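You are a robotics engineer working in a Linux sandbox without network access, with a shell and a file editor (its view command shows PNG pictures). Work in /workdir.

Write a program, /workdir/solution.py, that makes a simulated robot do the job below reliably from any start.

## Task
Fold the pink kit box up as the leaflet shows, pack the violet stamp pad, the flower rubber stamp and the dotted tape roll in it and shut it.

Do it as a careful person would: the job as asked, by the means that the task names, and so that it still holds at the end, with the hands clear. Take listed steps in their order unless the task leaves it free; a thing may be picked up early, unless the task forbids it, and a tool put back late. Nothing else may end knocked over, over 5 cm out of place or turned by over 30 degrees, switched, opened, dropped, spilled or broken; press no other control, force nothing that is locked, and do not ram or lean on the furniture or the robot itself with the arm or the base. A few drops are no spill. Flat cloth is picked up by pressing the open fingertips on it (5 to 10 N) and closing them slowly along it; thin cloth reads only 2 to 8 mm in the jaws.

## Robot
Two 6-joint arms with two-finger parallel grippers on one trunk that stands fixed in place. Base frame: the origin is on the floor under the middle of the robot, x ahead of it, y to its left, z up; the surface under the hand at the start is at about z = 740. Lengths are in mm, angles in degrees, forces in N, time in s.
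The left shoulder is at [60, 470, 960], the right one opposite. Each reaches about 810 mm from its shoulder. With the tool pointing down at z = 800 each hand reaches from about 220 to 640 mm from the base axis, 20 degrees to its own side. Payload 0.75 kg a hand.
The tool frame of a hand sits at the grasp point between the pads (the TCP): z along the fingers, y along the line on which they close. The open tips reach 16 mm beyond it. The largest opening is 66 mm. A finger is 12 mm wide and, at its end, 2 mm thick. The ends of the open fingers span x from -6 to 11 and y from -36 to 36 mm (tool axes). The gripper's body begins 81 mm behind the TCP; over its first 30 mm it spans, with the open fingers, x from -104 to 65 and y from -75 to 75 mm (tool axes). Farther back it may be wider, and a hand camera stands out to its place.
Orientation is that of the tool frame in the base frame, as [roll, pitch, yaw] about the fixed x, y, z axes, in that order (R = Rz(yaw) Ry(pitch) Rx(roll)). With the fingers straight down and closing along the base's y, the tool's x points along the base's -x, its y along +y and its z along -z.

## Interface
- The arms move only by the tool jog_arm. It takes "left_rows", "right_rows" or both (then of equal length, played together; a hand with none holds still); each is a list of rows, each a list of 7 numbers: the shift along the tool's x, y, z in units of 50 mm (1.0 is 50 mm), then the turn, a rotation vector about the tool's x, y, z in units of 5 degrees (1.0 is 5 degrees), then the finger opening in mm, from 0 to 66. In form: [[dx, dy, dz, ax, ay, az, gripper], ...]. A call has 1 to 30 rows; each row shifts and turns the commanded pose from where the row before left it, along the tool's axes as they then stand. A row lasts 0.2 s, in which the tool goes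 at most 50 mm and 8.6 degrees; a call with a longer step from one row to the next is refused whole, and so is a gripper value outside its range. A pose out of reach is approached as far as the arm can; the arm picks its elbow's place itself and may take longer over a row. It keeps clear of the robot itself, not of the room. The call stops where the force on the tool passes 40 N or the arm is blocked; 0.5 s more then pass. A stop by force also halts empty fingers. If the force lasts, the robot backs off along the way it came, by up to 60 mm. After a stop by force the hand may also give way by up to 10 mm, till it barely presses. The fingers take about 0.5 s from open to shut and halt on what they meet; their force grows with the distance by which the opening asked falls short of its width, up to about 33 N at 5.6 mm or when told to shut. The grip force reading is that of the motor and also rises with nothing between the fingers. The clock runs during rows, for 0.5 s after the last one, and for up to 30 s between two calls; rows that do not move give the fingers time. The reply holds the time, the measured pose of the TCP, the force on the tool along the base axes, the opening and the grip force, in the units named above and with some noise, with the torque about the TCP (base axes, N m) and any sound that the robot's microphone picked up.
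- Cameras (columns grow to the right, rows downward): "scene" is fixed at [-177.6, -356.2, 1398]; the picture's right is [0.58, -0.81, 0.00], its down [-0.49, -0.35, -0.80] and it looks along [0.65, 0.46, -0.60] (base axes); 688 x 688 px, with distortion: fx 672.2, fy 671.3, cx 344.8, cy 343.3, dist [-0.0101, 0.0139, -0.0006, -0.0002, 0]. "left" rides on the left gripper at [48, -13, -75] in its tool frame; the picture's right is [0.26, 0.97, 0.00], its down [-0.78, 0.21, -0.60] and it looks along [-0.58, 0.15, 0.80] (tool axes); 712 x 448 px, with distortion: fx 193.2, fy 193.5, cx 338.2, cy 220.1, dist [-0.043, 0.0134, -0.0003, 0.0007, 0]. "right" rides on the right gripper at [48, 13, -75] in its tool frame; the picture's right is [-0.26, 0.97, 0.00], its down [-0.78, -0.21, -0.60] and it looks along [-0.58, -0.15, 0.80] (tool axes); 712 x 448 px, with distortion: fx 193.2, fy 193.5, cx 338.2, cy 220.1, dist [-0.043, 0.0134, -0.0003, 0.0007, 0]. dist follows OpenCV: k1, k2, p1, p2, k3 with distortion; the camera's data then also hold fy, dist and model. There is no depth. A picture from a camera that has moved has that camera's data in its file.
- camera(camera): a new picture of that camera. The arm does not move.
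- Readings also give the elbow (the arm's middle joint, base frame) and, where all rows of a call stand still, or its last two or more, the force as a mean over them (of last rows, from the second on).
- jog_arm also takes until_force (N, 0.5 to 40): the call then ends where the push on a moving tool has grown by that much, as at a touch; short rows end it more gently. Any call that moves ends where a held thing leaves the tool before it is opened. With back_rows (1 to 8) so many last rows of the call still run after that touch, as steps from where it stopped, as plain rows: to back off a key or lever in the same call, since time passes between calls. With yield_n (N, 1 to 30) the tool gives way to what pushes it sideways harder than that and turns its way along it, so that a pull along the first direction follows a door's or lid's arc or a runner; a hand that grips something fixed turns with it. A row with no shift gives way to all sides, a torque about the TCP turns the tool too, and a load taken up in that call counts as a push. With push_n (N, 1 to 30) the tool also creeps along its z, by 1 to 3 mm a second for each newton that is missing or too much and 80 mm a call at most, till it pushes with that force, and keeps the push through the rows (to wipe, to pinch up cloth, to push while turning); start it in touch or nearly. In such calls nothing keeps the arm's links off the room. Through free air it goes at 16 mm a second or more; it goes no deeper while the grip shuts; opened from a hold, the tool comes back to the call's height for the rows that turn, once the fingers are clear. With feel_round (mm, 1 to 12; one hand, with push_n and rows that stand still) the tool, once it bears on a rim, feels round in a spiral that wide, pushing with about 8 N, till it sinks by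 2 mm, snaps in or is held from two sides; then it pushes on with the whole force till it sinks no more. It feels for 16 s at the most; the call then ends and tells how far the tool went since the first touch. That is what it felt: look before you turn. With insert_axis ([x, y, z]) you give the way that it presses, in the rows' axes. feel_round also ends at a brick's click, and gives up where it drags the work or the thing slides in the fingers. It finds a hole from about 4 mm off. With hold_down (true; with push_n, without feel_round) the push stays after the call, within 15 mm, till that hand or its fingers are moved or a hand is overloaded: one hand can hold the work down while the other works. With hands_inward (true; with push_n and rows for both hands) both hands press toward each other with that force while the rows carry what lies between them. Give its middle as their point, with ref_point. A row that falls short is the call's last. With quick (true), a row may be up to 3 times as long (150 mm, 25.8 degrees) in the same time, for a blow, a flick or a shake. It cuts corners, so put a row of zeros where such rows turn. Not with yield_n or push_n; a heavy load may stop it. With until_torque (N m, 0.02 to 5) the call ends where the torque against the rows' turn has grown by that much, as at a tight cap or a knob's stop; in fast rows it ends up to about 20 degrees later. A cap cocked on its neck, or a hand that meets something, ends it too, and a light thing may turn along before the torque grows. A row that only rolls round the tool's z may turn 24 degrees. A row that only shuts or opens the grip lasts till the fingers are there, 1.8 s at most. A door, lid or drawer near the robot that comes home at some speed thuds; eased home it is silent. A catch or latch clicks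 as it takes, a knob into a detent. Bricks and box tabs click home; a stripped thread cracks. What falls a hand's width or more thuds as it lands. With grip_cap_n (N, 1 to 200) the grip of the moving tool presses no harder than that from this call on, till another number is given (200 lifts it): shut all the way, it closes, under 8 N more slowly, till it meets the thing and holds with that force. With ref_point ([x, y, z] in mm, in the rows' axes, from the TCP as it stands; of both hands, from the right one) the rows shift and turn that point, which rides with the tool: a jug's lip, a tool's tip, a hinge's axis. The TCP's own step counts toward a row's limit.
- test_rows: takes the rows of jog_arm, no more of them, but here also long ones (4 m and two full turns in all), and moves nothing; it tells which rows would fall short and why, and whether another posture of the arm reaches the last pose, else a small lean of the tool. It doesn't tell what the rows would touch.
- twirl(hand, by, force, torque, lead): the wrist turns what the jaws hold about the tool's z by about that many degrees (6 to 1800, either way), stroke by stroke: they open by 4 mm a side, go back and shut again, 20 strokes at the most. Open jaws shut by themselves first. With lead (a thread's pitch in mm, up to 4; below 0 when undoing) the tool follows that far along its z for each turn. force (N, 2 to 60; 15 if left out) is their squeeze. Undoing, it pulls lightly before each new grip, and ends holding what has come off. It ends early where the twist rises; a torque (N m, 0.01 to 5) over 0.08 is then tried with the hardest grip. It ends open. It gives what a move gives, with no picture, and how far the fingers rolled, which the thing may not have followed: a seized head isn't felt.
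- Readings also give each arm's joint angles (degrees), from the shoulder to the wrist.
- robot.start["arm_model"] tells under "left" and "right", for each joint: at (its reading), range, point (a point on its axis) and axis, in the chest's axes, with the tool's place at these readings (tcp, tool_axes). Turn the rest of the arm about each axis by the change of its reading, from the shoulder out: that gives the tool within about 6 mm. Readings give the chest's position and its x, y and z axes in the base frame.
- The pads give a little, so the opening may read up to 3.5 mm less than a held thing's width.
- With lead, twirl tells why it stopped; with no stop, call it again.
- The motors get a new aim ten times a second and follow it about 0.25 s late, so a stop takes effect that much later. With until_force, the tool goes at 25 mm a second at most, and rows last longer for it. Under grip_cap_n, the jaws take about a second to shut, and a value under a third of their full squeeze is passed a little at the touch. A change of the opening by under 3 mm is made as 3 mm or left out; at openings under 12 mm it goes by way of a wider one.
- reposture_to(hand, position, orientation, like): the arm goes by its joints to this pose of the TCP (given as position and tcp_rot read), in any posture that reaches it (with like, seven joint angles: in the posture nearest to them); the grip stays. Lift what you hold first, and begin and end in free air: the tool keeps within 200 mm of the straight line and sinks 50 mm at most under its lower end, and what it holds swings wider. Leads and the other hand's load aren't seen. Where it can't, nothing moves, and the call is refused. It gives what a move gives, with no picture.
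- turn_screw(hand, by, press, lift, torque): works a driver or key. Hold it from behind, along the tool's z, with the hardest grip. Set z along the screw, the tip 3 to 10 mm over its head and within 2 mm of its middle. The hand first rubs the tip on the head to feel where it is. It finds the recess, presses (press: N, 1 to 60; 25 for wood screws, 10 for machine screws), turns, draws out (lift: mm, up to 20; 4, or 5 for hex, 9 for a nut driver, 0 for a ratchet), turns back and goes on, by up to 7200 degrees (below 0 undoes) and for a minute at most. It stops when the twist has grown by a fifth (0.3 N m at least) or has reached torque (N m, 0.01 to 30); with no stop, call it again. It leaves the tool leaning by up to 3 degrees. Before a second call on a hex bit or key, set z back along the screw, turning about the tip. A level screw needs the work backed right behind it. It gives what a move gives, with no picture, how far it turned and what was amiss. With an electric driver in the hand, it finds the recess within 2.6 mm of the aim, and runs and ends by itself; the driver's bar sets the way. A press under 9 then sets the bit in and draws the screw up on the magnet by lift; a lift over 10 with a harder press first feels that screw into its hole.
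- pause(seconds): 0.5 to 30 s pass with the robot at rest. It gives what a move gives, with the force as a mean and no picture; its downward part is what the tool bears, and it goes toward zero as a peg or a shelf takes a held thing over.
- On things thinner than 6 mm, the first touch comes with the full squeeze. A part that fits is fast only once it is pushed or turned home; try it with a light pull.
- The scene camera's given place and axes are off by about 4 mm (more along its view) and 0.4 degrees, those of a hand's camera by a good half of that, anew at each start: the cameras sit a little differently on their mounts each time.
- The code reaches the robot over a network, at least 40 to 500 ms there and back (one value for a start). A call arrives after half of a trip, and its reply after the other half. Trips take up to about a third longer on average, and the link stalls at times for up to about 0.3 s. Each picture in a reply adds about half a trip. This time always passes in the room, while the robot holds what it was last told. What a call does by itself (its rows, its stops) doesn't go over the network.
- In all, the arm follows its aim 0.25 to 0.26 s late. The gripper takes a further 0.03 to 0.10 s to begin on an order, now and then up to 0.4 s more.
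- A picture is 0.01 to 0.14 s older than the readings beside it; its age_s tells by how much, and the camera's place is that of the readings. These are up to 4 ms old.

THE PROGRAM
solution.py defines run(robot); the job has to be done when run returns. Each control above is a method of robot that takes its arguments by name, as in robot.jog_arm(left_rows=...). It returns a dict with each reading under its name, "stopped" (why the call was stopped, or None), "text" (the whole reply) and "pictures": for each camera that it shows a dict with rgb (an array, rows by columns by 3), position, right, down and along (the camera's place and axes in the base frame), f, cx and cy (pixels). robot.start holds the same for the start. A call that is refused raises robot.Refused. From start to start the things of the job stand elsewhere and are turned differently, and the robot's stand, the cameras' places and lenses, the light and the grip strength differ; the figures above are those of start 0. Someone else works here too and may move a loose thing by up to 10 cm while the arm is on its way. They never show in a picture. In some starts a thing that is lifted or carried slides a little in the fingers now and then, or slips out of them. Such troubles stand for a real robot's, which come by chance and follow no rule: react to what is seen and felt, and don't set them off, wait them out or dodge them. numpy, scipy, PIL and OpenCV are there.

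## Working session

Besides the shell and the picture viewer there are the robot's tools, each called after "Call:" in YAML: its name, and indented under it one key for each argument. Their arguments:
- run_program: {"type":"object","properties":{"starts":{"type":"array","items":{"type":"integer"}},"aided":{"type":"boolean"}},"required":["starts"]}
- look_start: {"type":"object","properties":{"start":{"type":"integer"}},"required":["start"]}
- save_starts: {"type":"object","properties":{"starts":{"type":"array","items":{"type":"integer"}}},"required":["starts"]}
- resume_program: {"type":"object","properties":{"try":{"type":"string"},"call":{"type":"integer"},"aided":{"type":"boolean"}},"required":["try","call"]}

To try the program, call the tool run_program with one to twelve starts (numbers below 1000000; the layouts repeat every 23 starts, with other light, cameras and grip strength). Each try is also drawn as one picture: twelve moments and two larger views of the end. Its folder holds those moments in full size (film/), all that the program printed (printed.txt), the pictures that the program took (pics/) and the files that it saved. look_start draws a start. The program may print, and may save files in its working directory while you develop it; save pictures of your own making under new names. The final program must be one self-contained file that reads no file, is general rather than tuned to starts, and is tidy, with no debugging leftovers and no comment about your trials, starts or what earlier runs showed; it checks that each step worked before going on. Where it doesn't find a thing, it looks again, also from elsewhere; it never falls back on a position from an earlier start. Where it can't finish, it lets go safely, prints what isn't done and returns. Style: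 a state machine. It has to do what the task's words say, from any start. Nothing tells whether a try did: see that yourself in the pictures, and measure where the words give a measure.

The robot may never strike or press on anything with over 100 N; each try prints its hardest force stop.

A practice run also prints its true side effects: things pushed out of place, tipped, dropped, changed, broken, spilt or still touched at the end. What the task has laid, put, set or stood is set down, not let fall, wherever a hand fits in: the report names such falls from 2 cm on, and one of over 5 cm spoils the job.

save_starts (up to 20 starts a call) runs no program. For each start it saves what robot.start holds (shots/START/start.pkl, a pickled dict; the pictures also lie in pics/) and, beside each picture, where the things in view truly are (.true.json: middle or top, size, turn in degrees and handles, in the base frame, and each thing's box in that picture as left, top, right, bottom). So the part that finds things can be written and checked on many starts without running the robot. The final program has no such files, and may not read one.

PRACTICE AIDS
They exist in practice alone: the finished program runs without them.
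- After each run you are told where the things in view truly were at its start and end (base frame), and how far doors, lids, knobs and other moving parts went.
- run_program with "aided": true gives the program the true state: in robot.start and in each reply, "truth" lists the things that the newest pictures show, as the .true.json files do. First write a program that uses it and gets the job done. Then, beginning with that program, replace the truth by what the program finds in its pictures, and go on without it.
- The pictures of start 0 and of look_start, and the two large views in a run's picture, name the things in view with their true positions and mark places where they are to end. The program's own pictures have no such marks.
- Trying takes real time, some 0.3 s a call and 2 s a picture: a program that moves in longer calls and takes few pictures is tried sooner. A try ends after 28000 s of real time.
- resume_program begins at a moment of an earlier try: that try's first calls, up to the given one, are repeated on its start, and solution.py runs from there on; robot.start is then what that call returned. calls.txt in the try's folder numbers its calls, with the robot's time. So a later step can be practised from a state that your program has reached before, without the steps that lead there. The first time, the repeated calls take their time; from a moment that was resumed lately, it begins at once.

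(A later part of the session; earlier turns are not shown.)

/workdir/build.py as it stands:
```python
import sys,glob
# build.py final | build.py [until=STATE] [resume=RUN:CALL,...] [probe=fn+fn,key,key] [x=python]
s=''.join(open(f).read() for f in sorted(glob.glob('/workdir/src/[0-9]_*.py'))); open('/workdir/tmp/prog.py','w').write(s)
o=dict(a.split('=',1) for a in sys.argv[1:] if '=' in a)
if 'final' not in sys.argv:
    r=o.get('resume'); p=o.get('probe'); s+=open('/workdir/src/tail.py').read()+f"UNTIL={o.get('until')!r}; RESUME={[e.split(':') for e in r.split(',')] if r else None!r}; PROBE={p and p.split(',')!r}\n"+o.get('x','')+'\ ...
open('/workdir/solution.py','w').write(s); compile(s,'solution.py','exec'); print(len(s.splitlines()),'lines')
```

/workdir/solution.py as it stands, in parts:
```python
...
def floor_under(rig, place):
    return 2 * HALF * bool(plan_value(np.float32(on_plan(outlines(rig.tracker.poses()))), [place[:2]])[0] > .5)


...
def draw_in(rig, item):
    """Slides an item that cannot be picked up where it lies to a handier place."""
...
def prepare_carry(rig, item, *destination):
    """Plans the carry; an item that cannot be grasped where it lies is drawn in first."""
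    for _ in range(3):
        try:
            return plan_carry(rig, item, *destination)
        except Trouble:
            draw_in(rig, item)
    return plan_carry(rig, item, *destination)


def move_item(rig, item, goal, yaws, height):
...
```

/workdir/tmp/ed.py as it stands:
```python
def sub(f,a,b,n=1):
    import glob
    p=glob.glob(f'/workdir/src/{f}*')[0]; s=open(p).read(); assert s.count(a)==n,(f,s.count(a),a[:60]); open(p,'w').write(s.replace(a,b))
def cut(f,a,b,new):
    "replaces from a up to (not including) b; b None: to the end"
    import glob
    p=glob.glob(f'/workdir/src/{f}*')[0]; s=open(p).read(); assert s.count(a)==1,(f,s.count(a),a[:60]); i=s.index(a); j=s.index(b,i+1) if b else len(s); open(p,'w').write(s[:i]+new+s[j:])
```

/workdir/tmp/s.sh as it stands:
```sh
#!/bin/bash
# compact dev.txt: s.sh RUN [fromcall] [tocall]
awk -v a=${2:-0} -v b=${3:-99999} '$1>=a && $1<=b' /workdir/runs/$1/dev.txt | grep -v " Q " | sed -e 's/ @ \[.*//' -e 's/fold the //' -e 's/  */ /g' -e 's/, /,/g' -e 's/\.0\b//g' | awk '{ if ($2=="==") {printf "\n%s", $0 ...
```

View /workdir/runs/080_start116/film.png

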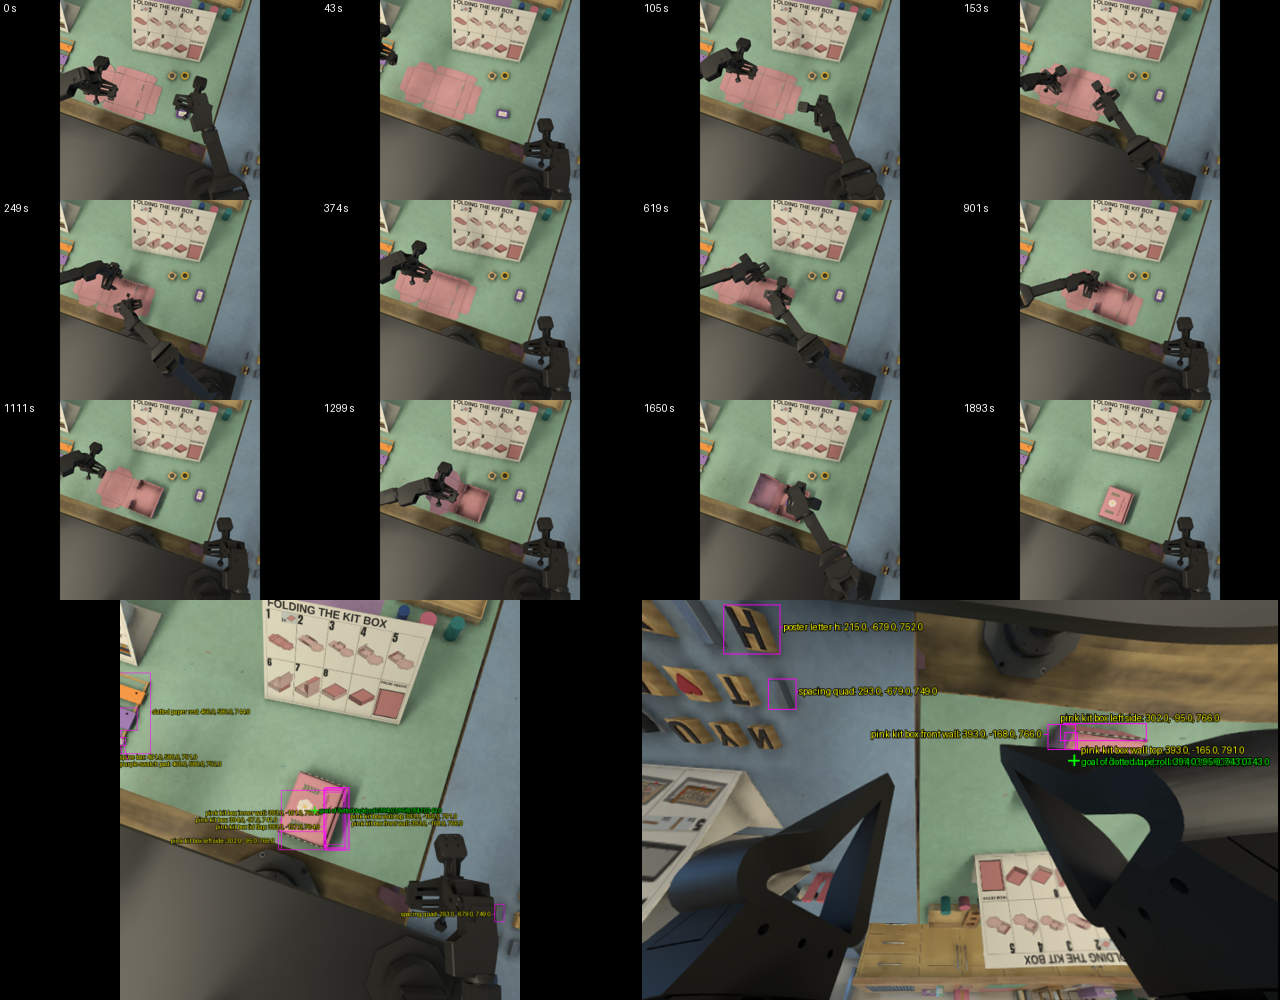

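```bash
cd /workdir && python3 build.py resume=080_start116:655 "x=BORROW='pack the items'
wrap_fn(None,'draw_in',lambda h,rig,item:say(' drew',item.name,np.round(item.place)))"
```

```text
2223 lines
```

Call:
resume_program:
  try: "077_start116"
  call: 657
  aided: true

```text
start 116: the program ran to its end; ended at 1944 s after 139 calls; force stops 0; side effects: none; picture: runs/081_start116/film.png
truly, at the start (base frame, mm): pink kit box middle [416.0, 83.0, 741.0], turned 1.0 degrees; violet stamp pad middle [397.0, -254.0, 748.0], turned 99.0 degrees; pink kit box inside top [416.0, 84.0, 743.0], turned 1.0 degrees; flower rubber stamp middle [592.0, -123.0, 749.0], turned -104.0 degrees; dotted tape roll middle [618.0, -196.0, 749.0], turned 80.0 degrees; pink kit box left side middle [300.0, 80.0, 741.0], turned to 0.0 degrees (shut 90.0, open 0.0); pink kit box left back ear middle [298.0, 175.0, 741.0], turned to 0.0 degrees (shut 90.0, open 0.0); pink kit box inner wall middle [420.0, -69.0, 741.0], turned to -0.0 degrees (shut 90.0, open 0.0); pink kit box back wall middle [414.0, 179.0, 741.0], turned to -0.0 degrees (shut 90.0, open 0.0); pink kit box wall top middle [420.0, -42.0, 741.0], turned to -0.0 degrees (shut 90.0, open 0.0); pink kit box left front ear middle [303.0, -18.0, 741.0], turned to -0.0 degrees (shut 90.0, open 0.0); pink kit box front wall middle [419.0, -14.0, 741.0], turned to -0.0 degrees (shut 90.0, open 0.0); pink kit box left lid wing middle [306.0, 270.0, 741.0], turned to 0.0 degrees (shut 90.0, open 0.0); pink kit box lid middle [412.0, 270.0, 741.0], turned to -0.0 degrees (shut 90.0, open 0.0); pink kit box right side middle [533.0, 85.0, 741.0], turned to 0.0 degrees (shut 90.0, open 0.0); pink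 kit box right back ear middle [530.0, 181.0, 741.0], turned to 0.0 degrees (shut 90.0, open 0.0)
truly, at the end (base frame, mm): pink kit box middle [407.0, -79.0, 741.0], turned 0.0 degrees; pink kit box inside top [407.0, -77.0, 743.0], turned 0.0 degrees; dotted tape roll middle [460.0, -73.0, 752.0], turned 49.0 degrees; red swatch pad middle [345.0, 580.0, 752.0], turned -90.0 degrees; spine bar middle [401.0, 580.0, 751.0], turned -90.0 degrees; pink kit box wall top middle [407.0, -147.0, 791.0], turned to 80.6 degrees (shut 90.0, open 0.0); purple swatch pad middle [469.0, 580.0, 752.0], turned -90.0 degrees; slatted paper rest middle [460.0, 580.0, 744.0], turned -90.0 degrees; pink kit box front wall middle [407.0, -150.0, 766.0], turned to 89.5 degrees (shut 90.0, open 0.0); pink kit box inner wall middle [407.0, -143.0, 767.0], turned to 98.5 degrees (shut 90.0, open 0.0); pink kit box lid flap middle [407.0, -139.0, 765.0], turned to 84.9 degrees (shut 90.0, open 0.0); spacing quad middle [293.0, -679.0, 749.0], turned -90.0 degrees; poster letter h middle [215.0, -679.0, 752.0], turned -90.0 degrees; pink kit box left side middle [315.0, -78.0, 766.0], turned to 89.7 degrees (shut 90.0, open 0.0); pink kit box left lid wing middle [320.0, -74.0, 769.0], turned to 88.4 degrees (shut 90.0, open 0.0); orange swatch pad middle [547.0, 580.0, 752.0], turned -90.0 degrees
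truly, parts that move: pink kit box left side turns from 90 (shut) to 0 (open) degrees: 0 at the start, 0 to 137.5 on the way, 89.7 at the end; pink kit box left back ear turns from 90 (shut) to 0 (open) degrees: 0 at the start, -6.2 to 147.1 on the way, 89.4 at the end; pink kit box inner wall turns from 90 (shut) to 0 (open) degrees: -0 at the start, -0 to 108.2 on the way, 98.5 at the end; pink kit box back wall turns from 90 (shut) to 0 (open) degrees: -0 at the start, -0.8 to 90.5 on the way, 87.6 at the end; pink kit box wall top turns from 90 (shut) to 0 (open) degrees: -0 at the start, -0.1 to 96.1 on the way, 80.6 at the end; pink kit box left front ear turns from 90 (shut) to 0 (open) degrees: -0 at the start, -6.2 to 146.2 on the way, 89.6 at the end; pink kit box front wall turns from 90 (shut) to 0 (open) degrees: -0 at the start, -0.1 to 90.7 on the way, 89.5 at the end; pink kit box left lid wing turns from 90 (shut) to 0 (open) degrees: 0 at the start, -0.4 to 147.9 on the way, 88.4 at the end
The box is folded, packed and shut.
```

```bash
cd /workdir && python3 build.py final; W=1200 tmp/s.sh $(ls runs | tail -1) | tail -5
```

```text
2102 lines
 |655 resumed |658 borrowed f=71 fw=90 lfe=90 lw=88 l=0 wt=81
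660 == pack the items 1625 | [405,-60,0] (408,-58,0) |679 moved stamp pad None [405. -57.] | [405,-60,0] (408,-58,0) |703 drew rubber stamp [ 551. -150. 159.] |716 moved rubber stamp None [351. -57.] | [404,-60,0] (407,-58,0) |721 item? tape roll 0.2 [ 616. -197. 0.] 18 ([618,-196,749],80,0) |738 moved tape roll None [457. -58.] | [404,-60,0] (407,-58,0) |742 item? tape roll 0.38 [458. -54. 0.] 18 ([461,-53,752],50,0)
742 == shut the lid 1795 | [402,-60,0] l 1/0.3 bw 36/37.8 | [402,-81,0] l 94/94.8 bw 86/87.6 | [405,-81,0] l 93/94.8
```

```bash
cd /workdir/tmp && cat > e.py <<'E'
from ed import *
sub('5','''        except Trouble:
            draw_in(rig, item)
''','''        except Trouble:
            if floor_under(rig, item.place):
                raise
            draw_in(rig, item)
''')
sub('5','an item that cannot be grasped where it lies is drawn in first.','an item on the table that cannot be picked up where it lies is drawn in first.')
E
python3 e.py && cd .. && python3 build.py final && awk 'length>120' solution.py | wc -l; python3 -m pyflakes solution.py 2>&1 | head -5; grep -c "DEV ONLY\|pickle\|open(" solution.py; cp solution.py tmp/solution_082.py; rm -rf tmp/src_082; cp -r src tmp/src_082
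```

```text
2104 lines
0
python3.13: No module named pyflakes
0
```

Call:
run_program:
  starts: [124,125,126,127,128,129,130,131,132,133,134,135]
  aided: false

```text
start 124: the program ran to its end; ended at 2018 s after 810 calls; force stops 0; side effects: none; picture: runs/082_start124/film.png
truly, at the start (base frame, mm): pink kit box middle [363.0, 126.0, 741.0], turned -37.0 degrees; violet stamp pad middle [406.0, -178.0, 748.0], turned 25.0 degrees; pink kit box inside top [364.0, 127.0, 743.0], turned -37.0 degrees; flower rubber stamp middle [509.0, -76.0, 749.0], turned 58.0 degrees; dotted tape roll middle [316.0, -140.0, 749.0], turned -28.0 degrees; pink kit box front wall middle [305.0, 49.0, 741.0], turned to -0.0 degrees (shut 90.0, open 0.0); pink kit box wall top middle [289.0, 26.0, 741.0], turned to -0.0 degrees (shut 90.0, open 0.0); pink kit box inner wall middle [272.0, 5.0, 741.0], turned to -0.0 degrees (shut 90.0, open 0.0); pink kit box left side middle [270.0, 196.0, 741.0], turned to 0.0 degrees (shut 90.0, open 0.0); pink kit box right side middle [456.0, 56.0, 741.0], turned to 0.0 degrees (shut 90.0, open 0.0); pink kit box left front ear middle [212.0, 117.0, 741.0], turned to -0.0 degrees (shut 90.0, open 0.0); pink kit box right front ear middle [398.0, -22.0, 741.0], turned to -0.0 degrees (shut 90.0, open 0.0); pink kit box back wall middle [421.0, 203.0, 741.0], turned to -0.0 degrees (shut 90.0, open 0.0); pink kit box left back ear middle [328.0, 272.0, 741.0], turned to 0.0 degrees (shut 90.0, open 0.0); pink kit box right back ear middle [513.0, 133.0, 741.0], turned to 0.0 degrees (shut 90.0, open 0.0); pink kit box lid middle [476.0, 276.0, 741.0], turned to -0.0 degrees (shut 90.0, open 0.0)
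truly, at the end (base frame, mm): pink kit box middle [391.0, -115.0, 741.0], turned -1.0 degrees; violet stamp pad middle [389.0, -106.0, 751.0], turned 90.0 degrees; pink kit box inside top [391.0, -113.0, 743.0], turned -1.0 degrees; flower rubber stamp middle [337.0, -111.0, 752.0], turned 89.0 degrees; pink kit box wall top middle [390.0, -183.0, 791.0], turned to 80.9 degrees (shut 90.0, open 0.0); pink kit box left front ear middle [328.0, -182.0, 766.0], turned to 89.6 degrees (shut 90.0, open 0.0); pink kit box front wall middle [390.0, -186.0, 766.0], turned to 89.5 degrees (shut 90.0, open 0.0); pink kit box inner wall middle [390.0, -179.0, 767.0], turned to 98.1 degrees (shut 90.0, open 0.0); pink kit box lid flap middle [390.0, -175.0, 764.0], turned to 84.5 degrees (shut 90.0, open 0.0); purple swatch pad middle [369.0, 630.0, 752.0], turned -90.0 degrees; slatted paper rest middle [360.0, 630.0, 744.0], turned -90.0 degrees; spacing quad middle [193.0, -629.0, 749.0], turned -90.0 degrees; pink kit box left side middle [299.0, -114.0, 766.0], turned to 90.0 degrees (shut 90.0, open 0.0); pink kit box left lid wing middle [304.0, -109.0, 769.0], turned to 88.9 degrees (shut 90.0, open 0.0); orange swatch pad middle [447.0, 630.0, 752.0], turned -90.0 degrees; pink kit box lid middle [391.0, -107.0, 787.0], turned to 95.2 degrees (shut 90.0, open 0.0)
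truly, parts that move: pink kit box front wall turns from 90 (shut) to 0 (open) degrees: -0 at the start, -0.1 to 90.8 on the way, 89.5 at the end; pink kit box wall top turns from 90 (shut) to 0 (open) degrees: -0 at the start, -0.1 to 98.6 on the way, 80.9 at the end; pink kit box inner wall turns from 90 (shut) to 0 (open) degrees: -0 at the start, -0 to 109.3 on the way, 98.1 at the end; pink kit box left side turns from 90 (shut) to 0 (open) degrees: 0 at the start, 0 to 136.1 on the way, 90 at the end; pink kit box right side turns from 90 (shut) to 0 (open) degrees: 0 at the start, 0 to 140.3 on the way, 89.8 at the end; pink kit box left front ear turns from 90 (shut) to 0 (open) degrees: -0 at the start, -3.4 to 146.9 on the way, 89.6 at the end; pink kit box right front ear turns from 90 (shut) to 0 (open) degrees: -0 at the start, -12 to 129 on the way, 89.6 at the end; pink kit box back wall turns from 90 (shut) to 0 (open) degrees: -0 at the start, -0.7 to 90.5 on the way, 87.6 at the end
The box is folded, packed and shut.

start 125: the program ran to its end; ended at 2270 s after 783 calls; force stops 0; side effects: none; picture: runs/082_start125/film.png
truly, at the start (base frame, mm): pink kit box middle [441.0, 53.0, 741.0], turned 14.0 degrees; violet stamp pad middle [362.0, -234.0, 748.0], turned -129.0 degrees; pink kit box inside top [440.0, 54.0, 743.0], turned 14.0 degrees; flower rubber stamp middle [267.0, -116.0, 749.0], turned 64.0 degrees; dotted tape roll middle [534.0, -255.0, 749.0], turned -63.0 degrees; pink kit box left side middle [328.0, 24.0, 741.0], turned to 0.0 degrees (shut 90.0, open 0.0); pink kit box left back ear middle [305.0, 117.0, 741.0], turned to 0.0 degrees (shut 90.0, open 0.0); pink kit box left front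 ear middle [352.0, -70.0, 741.0], turned to -0.0 degrees (shut 90.0, open 0.0); pink kit box left lid wing middle [292.0, 211.0, 741.0], turned to 0.0 degrees (shut 90.0, open 0.0); pink kit box back wall middle [417.0, 146.0, 741.0], turned to -0.0 degrees (shut 90.0, open 0.0); pink kit box inner wall middle [478.0, -94.0, 741.0], turned to -0.0 degrees (shut 90.0, open 0.0); pink kit box front wall middle [464.0, -41.0, 741.0], turned to -0.0 degrees (shut 90.0, open 0.0); pink kit box lid middle [395.0, 234.0, 741.0], turned to -0.0 degrees (shut 90.0, open 0.0); pink kit box wall top middle [471.0, -68.0, 741.0], turned to -0.0 degrees (shut 90.0, open 0.0); pink kit box right side middle [553.0, 81.0, 741.0], turned to 0.0 degrees (shut 90.0, open 0.0); pink kit box right back ear middle [530.0, 174.0, 741.0], turned to 0.0 degrees (shut 90.0, open 0.0)
truly, at the end (base frame, mm): pink kit box middle [395.0, -100.0, 741.0], turned -3.0 degrees; violet stamp pad middle [394.0, -95.0, 751.0], turned -93.0 degrees; pink kit box inside top [395.0, -99.0, 743.0], turned -3.0 degrees; flower rubber stamp middle [341.0, -97.0, 752.0], turned -3.0 degrees; dotted tape roll middle [449.0, -101.0, 752.0], turned -69.0 degrees; pink kit box wall top middle [391.0, -169.0, 791.0], turned to 80.7 degrees (shut 90.0, open 0.0); pink kit box left front ear middle [329.0, -166.0, 766.0], turned to 89.6 degrees (shut 90.0, open 0.0); red swatch pad middle [295.0, 630.0, 752.0], turned -90.0 degrees; spacing quad middle [243.0, -629.0, 749.0], turned -90.0 degrees; spine bar middle [351.0, 630.0, 751.0], turned -90.0 degrees; pink kit box front wall middle [391.0, -172.0, 766.0], turned to 89.5 degrees (shut 90.0, open 0.0); pink kit box inner wall middle [392.0, -165.0, 767.0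], turned to 98.3 degrees (shut 90.0, open 0.0); poster letter h middle [165.0, -629.0, 752.0], turned -90.0 degrees; pink kit box lid flap middle [392.0, -160.0, 764.0], turned to 84.5 degrees (shut 90.0, open 0.0); purple swatch pad middle [419.0, 630.0, 752.0], turned -90.0 degrees; slatted paper rest middle [410.0, 630.0, 744.0], turned -90.0 degrees
truly, parts that move: pink kit box left side turns from 90 (shut) to 0 (open) degrees: 0 at the start, 0 to 137.1 on the way, 89.7 at the end; pink kit box left back ear turns from 90 (shut) to 0 (open) degrees: 0 at the start, -5.2 to 147.1 on the way, 89.4 at the end; pink kit box left front ear turns from 90 (shut) to 0 (open) degrees: -0 at the start, -5.2 to 146.4 on the way, 89.6 at the end; pink kit box left lid wing turns from 90 (shut) to 0 (open) degrees: 0 at the start, -0.8 to 148.4 on the way, 88.7 at the end; pink kit box back wall turns from 90 (shut) to 0 (open) degrees: -0 at the start, -0.7 to 90.5 on the way, 87.6 at the end; pink kit box inner wall turns from 90 (shut) to 0 (open) degrees: -0 at the start, -0.3 to 109.6 on the way, 98.3 at the end; pink kit box front wall turns from 90 (shut) to 0 (open) degrees: -0 at the start, -0.2 to 90.6 on the way, 89.5 at the end; pink kit box lid turns from 90 (shut) to 0 (open) degrees: -0 at the start, -2.6 to 95.3 on the way, 95.2 at the end
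place the blank: the rubber stamp is not in the fingers
The box is folded, packed and shut.

start 126: the program ran to its end; ended at 1947 s after 831 calls; force stops 0; side effects: none; picture: runs/082_start126/film.png
truly, at the start (base frame, mm): pink kit box middle [479.0, 168.0, 741.0], turned -19.0 degrees; violet stamp pad middle [498.0, -130.0, 748.0], turned -95.0 degrees; pink kit box inside top [480.0, 170.0, 743.0], turned -19.0 degrees; flower rubber stamp middle [318.0, -84.0, 749.0], turned -134.0 degrees; dotted tape roll middle [600.0, -32.0, 749.0], turned 99.0 degrees; pink kit box left side middle [369.0, 205.0, 741.0], turned to 0.0 degrees (shut 90.0, open 0.0); pink kit box inner wall middle [431.0, 25.0, 741.0], turned to 0.0 degrees (shut 90.0, open 0.0); pink kit box left back ear middle [400.0, 296.0, 741.0], turned to 0.0 degrees (shut 90.0, open 0.0); pink kit box left front ear middle [338.0, 113.0, 741.0], turned to -0.0 degrees (shut 90.0, open 0.0); pink kit box wall top middle [439.0, 50.0, 741.0], turned to -0.0 degrees (shut 90.0, open 0.0); pink kit box back wall middle [510.0, 259.0, 741.0], turned to -0.0 degrees (shut 90.0, open 0.0); pink kit box front wall middle [448.0, 77.0, 741.0], turned to -0.0 degrees (shut 90.0, open 0.0); pink kit box left lid wing middle [440.0, 382.0, 741.0], turned to 0.0 degrees (shut 90.0, open 0.0); pink kit box lid middle [539.0, 346.0, 741.0], turned to 0.0 degrees (shut 90.0, open 0.0); pink kit box right front ear middle [558.0, 39.0, 741.0], turned to -0.0 degrees (shut 90.0, open 0.0); pink kit box right side middle [589.0, 131.0, 741.0], turned to 0.0 degrees (shut 90.0, open 0.0)
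truly, at the end (base frame, mm): pink kit box middle [403.0, -95.0, 741.0], turned -1.0 degrees; violet stamp pad middle [407.0, -91.0, 751.0], turned -91.0 degrees; pink kit box inside top [403.0, -94.0, 743.0], turned -1.0 degrees; flower rubber stamp middle [351.0, -94.0, 752.0], turned 179.0 degrees; dotted tape roll middle [454.0, -93.0, 752.0], turned 69.0 degrees; red swatch pad middle [345.0, 580.0, 752.0], turned -90.0 degrees; spine bar middle [401.0, 580.0, 751.0], turned -90.0 degrees; pink kit box wall top middle [402.0, -164.0, 791.0], turned to 80.7 degrees (shut 90.0, open 0.0); pink kit box left front ear middle [340.0, -163.0, 766.0], turned to 89.6 degrees (shut 90.0, open 0.0); pink kit box front wall middle [402.0, -167.0, 766.0], turned to 89.5 degrees (shut 90.0, open 0.0); pink kit box inner wall middle [402.0, -160.0, 767.0], turned to 98.3 degrees (shut 90.0, open 0.0); pink kit box lid flap middle [402.0, -155.0, 764.0], turned to 84.7 degrees (shut 90.0, open 0.0); purple swatch pad middle [469.0, 580.0, 752.0], turned -90.0 degrees; slatted paper rest middle [460.0, 580.0, 744.0], turned -90.0 degrees; spacing quad middle [293.0, -679.0, 749.0], turned -90.0 degrees; pink kit box right front ear middle [464.0, -165.0, 766.0], turned to 89.6 degrees (shut 90.0, open 0.0)
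truly, parts that move: pink kit box left side turns from 90 (shut) to 0 (open) degrees: 0 at the start, 0 to 136.5 on the way, 90.1 at the end; pink kit box inner wall turns from 90 (shut) to 0 (open) degrees: 0 at the start, 0 to 108.7 on the way, 98.3 at the end; pink kit box left back ear turns from 90 (shut) to 0 (open) degrees: 0 at the start, -4 to 146.9 on the way, 89.4 at the end; pink kit box left front ear turns from 90 (shut) to 0 (open) degrees: -0 at the start, -4 to 146.5 on the way, 89.6 at the end; pink kit box wall top turns from 90 (shut) to 0 (open) degrees: -0 at the start, -0.1 to 98.7 on the way, 80.7 at the end; pink kit box back wall turns from 90 (shut) to 0 (open) degrees: -0 at the start, -0.8 to 90.5 on the way, 87.6 at the end; pink kit box front wall turns from 90 (shut) to 0 (open) degrees: -0 at the start, -0.1 to 90.6 on the way, 89.5 at the end; pink kit box left lid wing turns from 90 (shut) to 0 (open) degrees: 0 at the start, -0.5 to 147.7 on the way, 88.3 at the end
The box is folded, packed and shut.

start 127: the program ran to its end; ended at 2170 s after 930 calls; force stops 0; side effects: none; picture: runs/082_start127/film.png
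truly, at the start (base frame, mm): pink kit box middle [485.0, 144.0, 741.0], turned 18.0 degrees; violet stamp pad middle [501.0, -151.0, 748.0], turned 145.0 degrees; pink kit box inside top [484.0, 146.0, 743.0], turned 18.0 degrees; flower rubber stamp middle [326.0, -60.0, 749.0], turned -150.0 degrees; dotted tape roll middle [603.0, -151.0, 749.0], turned 173.0 degrees; pink kit box left side middle [374.0, 108.0, 741.0], turned to 0.0 degrees (shut 90.0, open 0.0); pink kit box left back ear middle [345.0, 199.0, 741.0], turned to 0.0 degrees (shut 90.0, open 0.0); pink kit box left front ear middle [404.0, 16.0, 741.0], turned to -0.0 degrees (shut 90.0, open 0.0); pink kit box left lid wing middle [326.0, 293.0, 741.0], turned to 0.0 degrees (shut 90.0, open 0.0); pink kit box back wall middle [455.0, 236.0, 741.0], turned to -0.0 degrees (shut 90.0, open 0.0); pink kit box inner wall middle [531.0, 0.0, 741.0], turned to -0.0 degrees (shut 90.0, open 0.0); pink kit box wall top middle [523.0, 26.0, 741.0], turned to -0.0 degrees (shut 90.0, open 0.0); pink kit box front wall middle [514.0, 52.0, 741.0], turned to -0.0 degrees (shut 90.0, open 0.0); pink kit box lid middle [427.0, 322.0, 741.0], turned to -0.0 degrees (shut 90.0, open 0.0); pink kit box right side middle [595.0, 180.0, 741.0], turned to 0.0 degrees (shut 90.0, open 0.0); pink kit box right back ear middle [565.0, 271.0, 741.0], turned to 0.0 degrees (shut 90.0, open 0.0)
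truly, at the end (base frame, mm): pink kit box middle [395.0, -66.0, 742.0], turned -2.0 degrees; violet stamp pad middle [552.0, -281.0, 748.0], turned 45.0 degrees; pink kit box inside top [395.0, -64.0, 743.0], turned -2.0 degrees; flower rubber stamp middle [536.0, -189.0, 749.0], turned 90.0 degrees; dotted tape roll middle [603.0, -151.0, 749.0], turned 173.0 degrees; spacing quad middle [293.0, -579.0, 749.0], turned -90.0 degrees; poster letter h middle [215.0, -579.0, 752.0], turned -90.0 degrees; pink kit box wall top middle [391.0, -169.0, 783.0], turned to 20.5 degrees (shut 90.0, open 0.0); pink kit box inner wall middle [392.0, -151.0, 801.0], turned to 71.8 degrees (shut 90.0, open 0.0); pink kit box lid flap middle [406.0, 207.0, 742.0], turned to 0.0 degrees (shut 90.0, open 0.0); pink kit box left front ear middle [326.0, -133.0, 770.0], turned to 87.7 degrees (shut 90.0, open 0.0); poster letter n middle [371.0, -645.0, 752.0], turned -90.0 degrees; pink kit box front wall middle [392.0, -153.0, 761.0], turned to 51.4 degrees (shut 90.0, open 0.0); pink kit box left lid wing middle [298.0, 128.0, 742.0], turned to 0.5 degrees (shut 90.0, open 0.0); red swatch pad middle [345.0, 680.0, 752.0], turned -90.0 degrees; pink kit box right front ear middle [458.0, -141.0, 769.0], turned to 82.0 degrees (shut 90.0, open 0.0)
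truly, parts that move: pink kit box left side turns from 90 (shut) to 0 (open) degrees: 0 at the start, 0 to 136.1 on the way, 81.5 at the end; pink kit box left back ear turns from 90 (shut) to 0 (open) degrees: 0 at the start, -3.4 to 147.2 on the way, 86.9 at the end; pink kit box left front ear turns from 90 (shut) to 0 (open) degrees: -0 at the start, -3.4 to 146.6 on the way, 87.7 at the end; pink kit box left lid wing turns from 90 (shut) to 0 (open) degrees: 0 at the start, 0 to 0.5 on the way, 0.5 at the end; pink kit box back wall turns from 90 (shut) to 0 (open) degrees: -0 at the start, -0.9 to 1.1 on the way, -0 at the end; pink kit box inner wall turns from 90 (shut) to 0 (open) degrees: -0 at the start, -0 to 120.2 on the way, 71.8 at the end; pink kit box wall top turns from 90 (shut) to 0 (open) degrees: -0 at the start, -0 to 86.1 on the way, 20.5 at the end; pink kit box front wall turns from 90 (shut) to 0 (open) degrees: -0 at the start, -0.1 to 90.7 on the way, 51.4 at the end
fold the front: the inner wall is not down
fold the front: the inner wall is not down
fold the front: the inner wall is not down
fold the front: the inner wall is blocked
fold the front: the inner wall is blocked
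fold the front: the inner wall is not down
fold the front: the inner wall is not down
Not done: fold the front, raise the back wall, fold the left wing, fold the right wing, fold the flap, pack the items, shut the lid

start 128: the program ran to its end; ended at 2597 s after 1100 calls; force stops 0; side effects: none; picture: runs/082_start128/film.png
truly, at the start (base frame, mm): pink kit box middle [428.0, 183.0, 741.0], turned 145.0 degrees; violet stamp pad middle [335.0, -175.0, 748.0], turned 166.0 degrees; pink kit box inside top [427.0, 182.0, 743.0], turned 145.0 degrees; flower rubber stamp middle [525.0, -268.0, 749.0], turned 137.0 degrees; dotted tape roll middle [439.0, -157.0, 749.0], turned 105.0 degrees; pink kit box back wall middle [373.0, 104.0, 741.0], turned to -0.0 degrees (shut 90.0, open 0.0); pink kit box right side middle [332.0, 250.0, 741.0], turned to 0.0 degrees (shut 90.0, open 0.0); pink kit box right back ear middle [278.0, 171.0, 741.0], turned to 0.0 degrees (shut 90.0, open 0.0); pink kit box front wall middle [483.0, 262.0, 741.0], turned to -0.0 degrees (shut 90.0, open 0.0); pink kit box left side middle [523.0, 117.0, 741.0], turned to 0.0 degrees (shut 90.0, open 0.0); pink kit box lid flap middle [271.0, -41.0, 741.0], turned to 0.0 degrees (shut 90.0, open 0.0); pink kit box right front ear middle [388.0, 330.0, 741.0], turned to -0.0 degrees (shut 90.0, open 0.0); pink kit box lid middle [321.0, 30.0, 741.0], turned to 0.0 degrees (shut 90.0, open 0.0); pink kit box wall top middle [499.0, 285.0, 741.0], turned to -0.0 degrees (shut 90.0, open 0.0); pink kit box left back ear middle [468.0, 39.0, 741.0], turned to 0.0 degrees (shut 90.0, open 0.0); pink kit box left lid wing middle [405.0, -33.0, 741.0], turned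 to 0.0 degrees (shut 90.0, open 0.0)
truly, at the end (base frame, mm): pink kit box middle [389.0, -117.0, 741.0], turned -2.0 degrees; violet stamp pad middle [389.0, -114.0, 751.0], turned 88.0 degrees; pink kit box inside top [389.0, -115.0, 743.0], turned -2.0 degrees; flower rubber stamp middle [335.0, -116.0, 752.0], turned 178.0 degrees; red swatch pad middle [295.0, 580.0, 752.0], turned -90.0 degrees; pink kit box wall top middle [387.0, -186.0, 791.0], turned to 80.6 degrees (shut 90.0, open 0.0); spine bar middle [351.0, 580.0, 751.0], turned -90.0 degrees; pink kit box left front ear middle [324.0, -184.0, 766.0], turned to 89.6 degrees (shut 90.0, open 0.0); pink kit box front wall middle [387.0, -189.0, 766.0], turned to 89.5 degrees (shut 90.0, open 0.0); pink kit box inner wall middle [387.0, -182.0, 767.0], turned to 98.4 degrees (shut 90.0, open 0.0); purple swatch pad middle [419.0, 580.0, 752.0], turned -90.0 degrees; pink kit box lid flap middle [387.0, -177.0, 765.0], turned to 85.0 degrees (shut 90.0, open 0.0); slatted paper rest middle [410.0, 580.0, 744.0], turned -90.0 degrees; spacing quad middle [243.0, -679.0, 749.0], turned -90.0 degrees; pink kit box left side middle [297.0, -115.0, 766.0], turned to 89.7 degrees (shut 90.0, open 0.0); pink kit box left lid wing middle [302.0, -110.0, 769.0], turned to 89.0 degrees (shut 90.0, open 0.0)
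truly, parts that move: pink kit box back wall turns from 90 (shut) to 0 (open) degrees: -0 at the start, -0.7 to 90.5 on the way, 87.6 at the end; pink kit box right side turns from 90 (shut) to 0 (open) degrees: 0 at the start, 0 to 141.6 on the way, 89.7 at the end; pink kit box right back ear turns from 90 (shut) to 0 (open) degrees: 0 at the start, -14.7 to 148.4 on the way, 89.4 at the end; pink kit box front wall turns from 90 (shut) to 0 (open) degrees: -0 at the start, -0.1 to 90.5 on the way, 89.5 at the end; pink kit box left side turns from 90 (shut) to 0 (open) degrees: 0 at the start, 0 to 136.6 on the way, 89.7 at the end; pink kit box lid flap turns from 90 (shut) to 0 (open) degrees: 0 at the start, -18.2 to 136.3 on the way, 85 at the end; pink kit box right front ear turns from 90 (shut) to 0 (open) degrees: -0 at the start, -14.7 to 129.3 on the way, 89.6 at the end; pink kit box lid turns from 90 (shut) to 0 (open) degrees: 0 at the start, -5.1 to 94.8 on the way, 94.8 at the end
place the blank: the stamp pad is not in the fingers
The box is folded, packed and shut.

start 129: the program ran to its end; ended at 1835 s after 760 calls; force stops 0; side effects: none; picture: runs/082_start129/film.png
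truly, at the start (base frame, mm): pink kit box middle [384.0, 52.0, 741.0], turned 2.0 degrees; violet stamp pad middle [471.0, -300.0, 748.0], turned -111.0 degrees; pink kit box inside top [384.0, 54.0, 743.0], turned 2.0 degrees; flower rubber stamp middle [364.0, -185.0, 749.0], turned 26.0 degrees; dotted tape roll middle [495.0, -175.0, 749.0], turned -4.0 degrees; pink kit box left side middle [268.0, 48.0, 741.0], turned to 0.0 degrees (shut 90.0, open 0.0); pink kit box back wall middle [381.0, 148.0, 741.0], turned to -0.0 degrees (shut 90.0, open 0.0); pink kit box front wall middle [388.0, -44.0, 741.0], turned to -0.0 degrees (shut 90.0, open 0.0); pink kit box left back ear middle [265.0, 144.0, 741.0], turned to 0.0 degrees (shut 90.0, open 0.0); pink kit box left front ear middle [272.0, -49.0, 741.0], turned to -0.0 degrees (shut 90.0, open 0.0); pink kit box wall top middle [389.0, -72.0, 741.0], turned to -0.0 degrees (shut 90.0, open 0.0); pink kit box right side middle [500.0, 56.0, 741.0], turned to 0.0 degrees (shut 90.0, open 0.0); pink kit box inner wall middle [390.0, -99.0, 741.0], turned to -0.0 degrees (shut 90.0, open 0.0); pink kit box right back ear middle [497.0, 152.0, 741.0], turned to 0.0 degrees (shut 90.0, open 0.0); pink kit box right front ear middle [504.0, -41.0, 741.0], turned to -0.0 degrees (shut 90.0, open 0.0); pink kit box lid middle [378.0, 239.0, 741.0], turned to -0.0 degrees (shut 90.0, open 0.0)
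truly, at the end (base frame, mm): pink kit box middle [400.0, -92.0, 741.0], turned -4.0 degrees; violet stamp pad middle [401.0, -91.0, 751.0], turned -94.0 degrees; pink kit box inside top [400.0, -90.0, 743.0], turned -4.0 degrees; flower rubber stamp middle [349.0, -91.0, 752.0], turned -95.0 degrees; dotted tape roll middle [457.0, -93.0, 752.0], turned -9.0 degrees; red swatch pad middle [295.0, 580.0, 752.0], turned -90.0 degrees; spine bar middle [351.0, 580.0, 751.0], turned -90.0 degrees; pink kit box wall top middle [395.0, -160.0, 791.0], turned to 80.3 degrees (shut 90.0, open 0.0); purple swatch pad middle [419.0, 580.0, 752.0], turned -90.0 degrees; slatted paper rest middle [410.0, 580.0, 744.0], turned -90.0 degrees; pink kit box left front ear middle [333.0, -155.0, 766.0], turned to 89.6 degrees (shut 90.0, open 0.0); pink kit box front wall middle [395.0, -163.0, 766.0], turned to 89.5 degrees (shut 90.0, open 0.0); pink kit box inner wall middle [395.0, -156.0, 768.0], turned to 98.7 degrees (shut 90.0, open 0.0); pink kit box lid flap middle [396.0, -152.0, 766.0], turned to 85.5 degrees (shut 90.0, open 0.0); orange swatch pad middle [497.0, 580.0, 752.0], turned -90.0 degrees; spacing quad middle [243.0, -679.0, 749.0], turned -90.0 degrees
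truly, parts that move: pink kit box left side turns from 90 (shut) to 0 (open) degrees: 0 at the start, 0 to 138.6 on the way, 90 at the end; pink kit box back wall turns from 90 (shut) to 0 (open) degrees: -0 at the start, -0.8 to 90.5 on the way, 87.5 at the end; pink kit box front wall turns from 90 (shut) to 0 (open) degrees: -0 at the start, -0.1 to 90.6 on the way, 89.5 at the end; pink kit box left back ear turns from 90 (shut) to 0 (open) degrees: 0 at the start, -8.4 to 147.1 on the way, 89.4 at the end; pink kit box left front ear turns from 90 (shut) to 0 (open) degrees: -0 at the start, -8.4 to 147.2 on the way, 89.6 at the end; pink kit box wall top turns from 90 (shut) to 0 (open) degrees: -0 at the start, -0.1 to 98.6 on the way, 80.3 at the end; pink kit box right side turns from 90 (shut) to 0 (open) degrees: 0 at the start, 0 to 140.9 on the way, 89.8 at the end; pink kit box inner wall turns from 90 (shut) to 0 (open) degrees: -0 at the start, -0.4 to 108.5 on the way, 98.7 at the end
pack the items: the rubber stamp is not in the fingers
The box is folded, packed and shut.

start 130: the program ran to its end; ended at 3668 s after 1819 calls; force stops 1, the hardest at 40 N; side effects: none; picture: runs/082_start130/film.png
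truly, at the start (base frame, mm): pink kit box middle [465.0, 154.0, 741.0], turned 1.0 degrees; violet stamp pad middle [375.0, -139.0, 748.0], turned -142.0 degrees; pink kit box inside top [465.0, 155.0, 743.0], turned 1.0 degrees; flower rubber stamp middle [532.0, -223.0, 749.0], turned -42.0 degrees; dotted tape roll middle [605.0, -101.0, 749.0], turned -45.0 degrees; pink kit box left side middle [349.0, 152.0, 741.0], turned to 0.0 degrees (shut 90.0, open 0.0); pink kit box left front ear middle [350.0, 54.0, 741.0], turned to -0.0 degrees (shut 90.0, open 0.0); pink kit box left back ear middle [347.0, 247.0, 741.0], turned to 0.0 degrees (shut 90.0, open 0.0); pink kit box front wall middle [466.0, 58.0, 741.0], turned to -0.0 degrees (shut 90.0, open 0.0); pink kit box wall top middle [467.0, 30.0, 741.0], turned to -0.0 degrees (shut 90.0, open 0.0); pink kit box inner wall middle [467.0, 2.0, 741.0], turned to -0.0 degrees (shut 90.0, open 0.0); pink kit box back wall middle [463.0, 250.0, 741.0], turned to -0.0 degrees (shut 90.0, open 0.0); pink kit box left lid wing middle [356.0, 342.0, 741.0], turned to 0.0 degrees (shut 90.0, open 0.0); pink kit box right side middle [581.0, 156.0, 741.0], turned to 0.0 degrees (shut 90.0, open 0.0); pink kit box right front ear middle [582.0, 58.0, 741.0], turned to -0.0 degrees (shut 90.0, open 0.0); pink kit box lid middle [461.0, 341.0, 741.0], turned to -0.0 degrees (shut 90.0, open 0.0)
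truly, at the end (base frame, mm): pink kit box middle [431.0, -70.0, 742.0], turned -4.0 degrees; violet stamp pad middle [570.0, -327.0, 748.0], turned 179.0 degrees; pink kit box inside top [431.0, -68.0, 743.0], turned -4.0 degrees; flower rubber stamp middle [577.0, -238.0, 749.0], turned -90.0 degrees; dotted tape roll middle [605.0, -101.0, 749.0], turned -45.0 degrees; poster letter h middle [265.0, -629.0, 752.0], turned -90.0 degrees; spacing quad middle [343.0, -629.0, 749.0], turned -90.0 degrees; pink kit box wall top middle [424.0, -173.0, 783.0], turned to 19.1 degrees (shut 90.0, open 0.0); pink kit box inner wall middle [425.0, -154.0, 801.0], turned to 72.9 degrees (shut 90.0, open 0.0); red swatch pad middle [395.0, 630.0, 752.0], turned -90.0 degrees; pink kit box left front ear middle [360.0, -135.0, 770.0], turned to 87.6 degrees (shut 90.0, open 0.0); pink kit box lid flap middle [450.0, 203.0, 742.0], turned to 0.0 degrees (shut 90.0, open 0.0); pink kit box front wall middle [425.0, -157.0, 761.0], turned to 51.6 degrees (shut 90.0, open 0.0); pink kit box left lid wing middle [339.0, 127.0, 742.0], turned to 0.7 degrees (shut 90.0, open 0.0); spine bar middle [451.0, 630.0, 751.0], turned -90.0 degrees; pink kit box right front ear middle [492.0, -147.0, 769.0], turned to 81.7 degrees (shut 90.0, open 0.0)
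truly, parts that move: pink kit box left side turns from 90 (shut) to 0 (open) degrees: 0 at the start, 0 to 136 on the way, 81.4 at the end; pink kit box left front ear turns from 90 (shut) to 0 (open) degrees: -0 at the start, -3.1 to 146.5 on the way, 87.6 at the end; pink kit box left back ear turns from 90 (shut) to 0 (open) degrees: 0 at the start, -3.1 to 146.1 on the way, 85.3 at the end; pink kit box front wall turns from 90 (shut) to 0 (open) degrees: -0 at the start, -0.1 to 91.3 on the way, 51.6 at the end; pink kit box wall top turns from 90 (shut) to 0 (open) degrees: -0 at the start, -0.1 to 79.8 on the way, 19.1 at the end; pink kit box inner wall turns from 90 (shut) to 0 (open) degrees: -0 at the start, -0 to 120.4 on the way, 72.9 at the end; pink kit box back wall turns from 90 (shut) to 0 (open) degrees: -0 at the start, -0.8 to 1.4 on the way, 0 at the end; pink kit box left lid wing turns from 90 (shut) to 0 (open) degrees: 0 at the start, 0 to 0.7 on the way, 0.7 at the end
place the blank: the stamp pad is not in the fingers
fold the front: a move was stopped
fold the front: the inner wall is not down
fold the front: the inner wall is not down
fold the front: the inner wall is not down
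fold the front: the tabs do not click
fold the front: the inner wall is not down
fold the front: the inner wall is not down
Not done: fold the front, raise the back wall, fold the left wing, fold the right wing, fold the flap, pack the items, shut the lid

start 131: the program ran to its end; ended at 2048 s after 814 calls; force stops 0; side effects: none; picture: runs/082_start131/film.png
truly, at the start (base frame, mm): pink kit box middle [395.0, 46.0, 741.0], turned 10.0 degrees; violet stamp pad middle [396.0, -212.0, 748.0], turned 149.0 degrees; pink kit box inside top [394.0, 48.0, 743.0], turned 10.0 degrees; flower rubber stamp middle [362.0, -319.0, 749.0], turned 25.0 degrees; dotted tape roll middle [560.0, -146.0, 749.0], turned -110.0 degrees; pink kit box left side middle [280.0, 25.0, 741.0], turned to -0.0 degrees (shut 90.0, open 0.0); pink kit box back wall middle [377.0, 141.0, 741.0], turned to -0.0 degrees (shut 90.0, open 0.0); pink kit box left back ear middle [263.0, 119.0, 741.0], turned to 0.0 degrees (shut 90.0, open 0.0); pink kit box front wall middle [412.0, -49.0, 741.0], turned to -0.0 degrees (shut 90.0, open 0.0); pink kit box left front ear middle [298.0, -71.0, 741.0], turned to -0.0 degrees (shut 90.0, open 0.0); pink kit box wall top middle [417.0, -76.0, 741.0], turned to -0.0 degrees (shut 90.0, open 0.0); pink kit box right side middle [509.0, 67.0, 741.0], turned to 0.0 degrees (shut 90.0, open 0.0); pink kit box lid middle [361.0, 230.0, 741.0], turned to -0.0 degrees (shut 90.0, open 0.0); pink kit box right back ear middle [491.0, 161.0, 741.0], turned to 0.0 degrees (shut 90.0, open 0.0); pink kit box left lid wing middle [257.0, 214.0, 741.0], turned to 0.0 degrees (shut 90.0, open 0.0); pink kit box inner wall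 middle [422.0, -103.0, 741.0], turned to -0.0 degrees (shut 90.0, open 0.0)
truly, at the end (base frame, mm): pink kit box middle [395.0, -113.0, 741.0], turned -3.0 degrees; violet stamp pad middle [395.0, -111.0, 751.0], turned 87.0 degrees; pink kit box inside top [395.0, -111.0, 743.0], turned -3.0 degrees; flower rubber stamp middle [348.0, -110.0, 752.0], turned -3.0 degrees; red swatch pad middle [345.0, 530.0, 752.0], turned -90.0 degrees; spine bar middle [401.0, 530.0, 751.0], turned -90.0 degrees; pink kit box wall top middle [392.0, -181.0, 791.0], turned to 80.5 degrees (shut 90.0, open 0.0); pink kit box left front ear middle [329.0, -178.0, 766.0], turned to 89.6 degrees (shut 90.0, open 0.0); purple swatch pad middle [469.0, 530.0, 752.0], turned -90.0 degrees; slatted paper rest middle [460.0, 530.0, 744.0], turned -90.0 degrees; pink kit box front wall middle [391.0, -184.0, 766.0], turned to 89.5 degrees (shut 90.0, open 0.0); pink kit box inner wall middle [392.0, -177.0, 768.0], turned to 98.5 degrees (shut 90.0, open 0.0); pink kit box lid flap middle [392.0, -173.0, 767.0], turned to 86.0 degrees (shut 90.0, open 0.0); pink kit box left side middle [304.0, -108.0, 766.0], turned to 89.7 degrees (shut 90.0, open 0.0); pink kit box left lid wing middle [308.0, -104.0, 770.0], turned to 88.9 degrees (shut 90.0, open 0.0); orange swatch pad middle [547.0, 530.0, 752.0], turned -90.0 degrees
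truly, parts that move: pink kit box left side turns from 90 (shut) to 0 (open) degrees: -0 at the start, -0 to 138.3 on the way, 89.7 at the end; pink kit box back wall turns from 90 (shut) to 0 (open) degrees: -0 at the start, -0.8 to 90.5 on the way, 87.5 at the end; pink kit box left back ear turns from 90 (shut) to 0 (open) degrees: 0 at the start, -7.7 to 147.3 on the way, 89.4 at the end; pink kit box front wall turns from 90 (shut) to 0 (open) degrees: -0 at the start, -0.1 to 90.7 on the way, 89.5 at the end; pink kit box left front ear turns from 90 (shut) to 0 (open) degrees: -0 at the start, -7.7 to 146.6 on the way, 89.6 at the end; pink kit box wall top turns from 90 (shut) to 0 (open) degrees: -0 at the start, -0.1 to 96.3 on the way, 80.5 at the end; pink kit box right side turns from 90 (shut) to 0 (open) degrees: 0 at the start, 0 to 140.5 on the way, 89.7 at the end; pink kit box lid turns from 90 (shut) to 0 (open) degrees: -0 at the start, -3.6 to 94.2 on the way, 93.8 at the end
place the blank: the stamp pad is not in the fingers
The box is folded, packed and shut.

start 132: the program ran to its end; ended at 1918 s after 814 calls; force stops 0; side effects: none; picture: runs/082_start132/film.png
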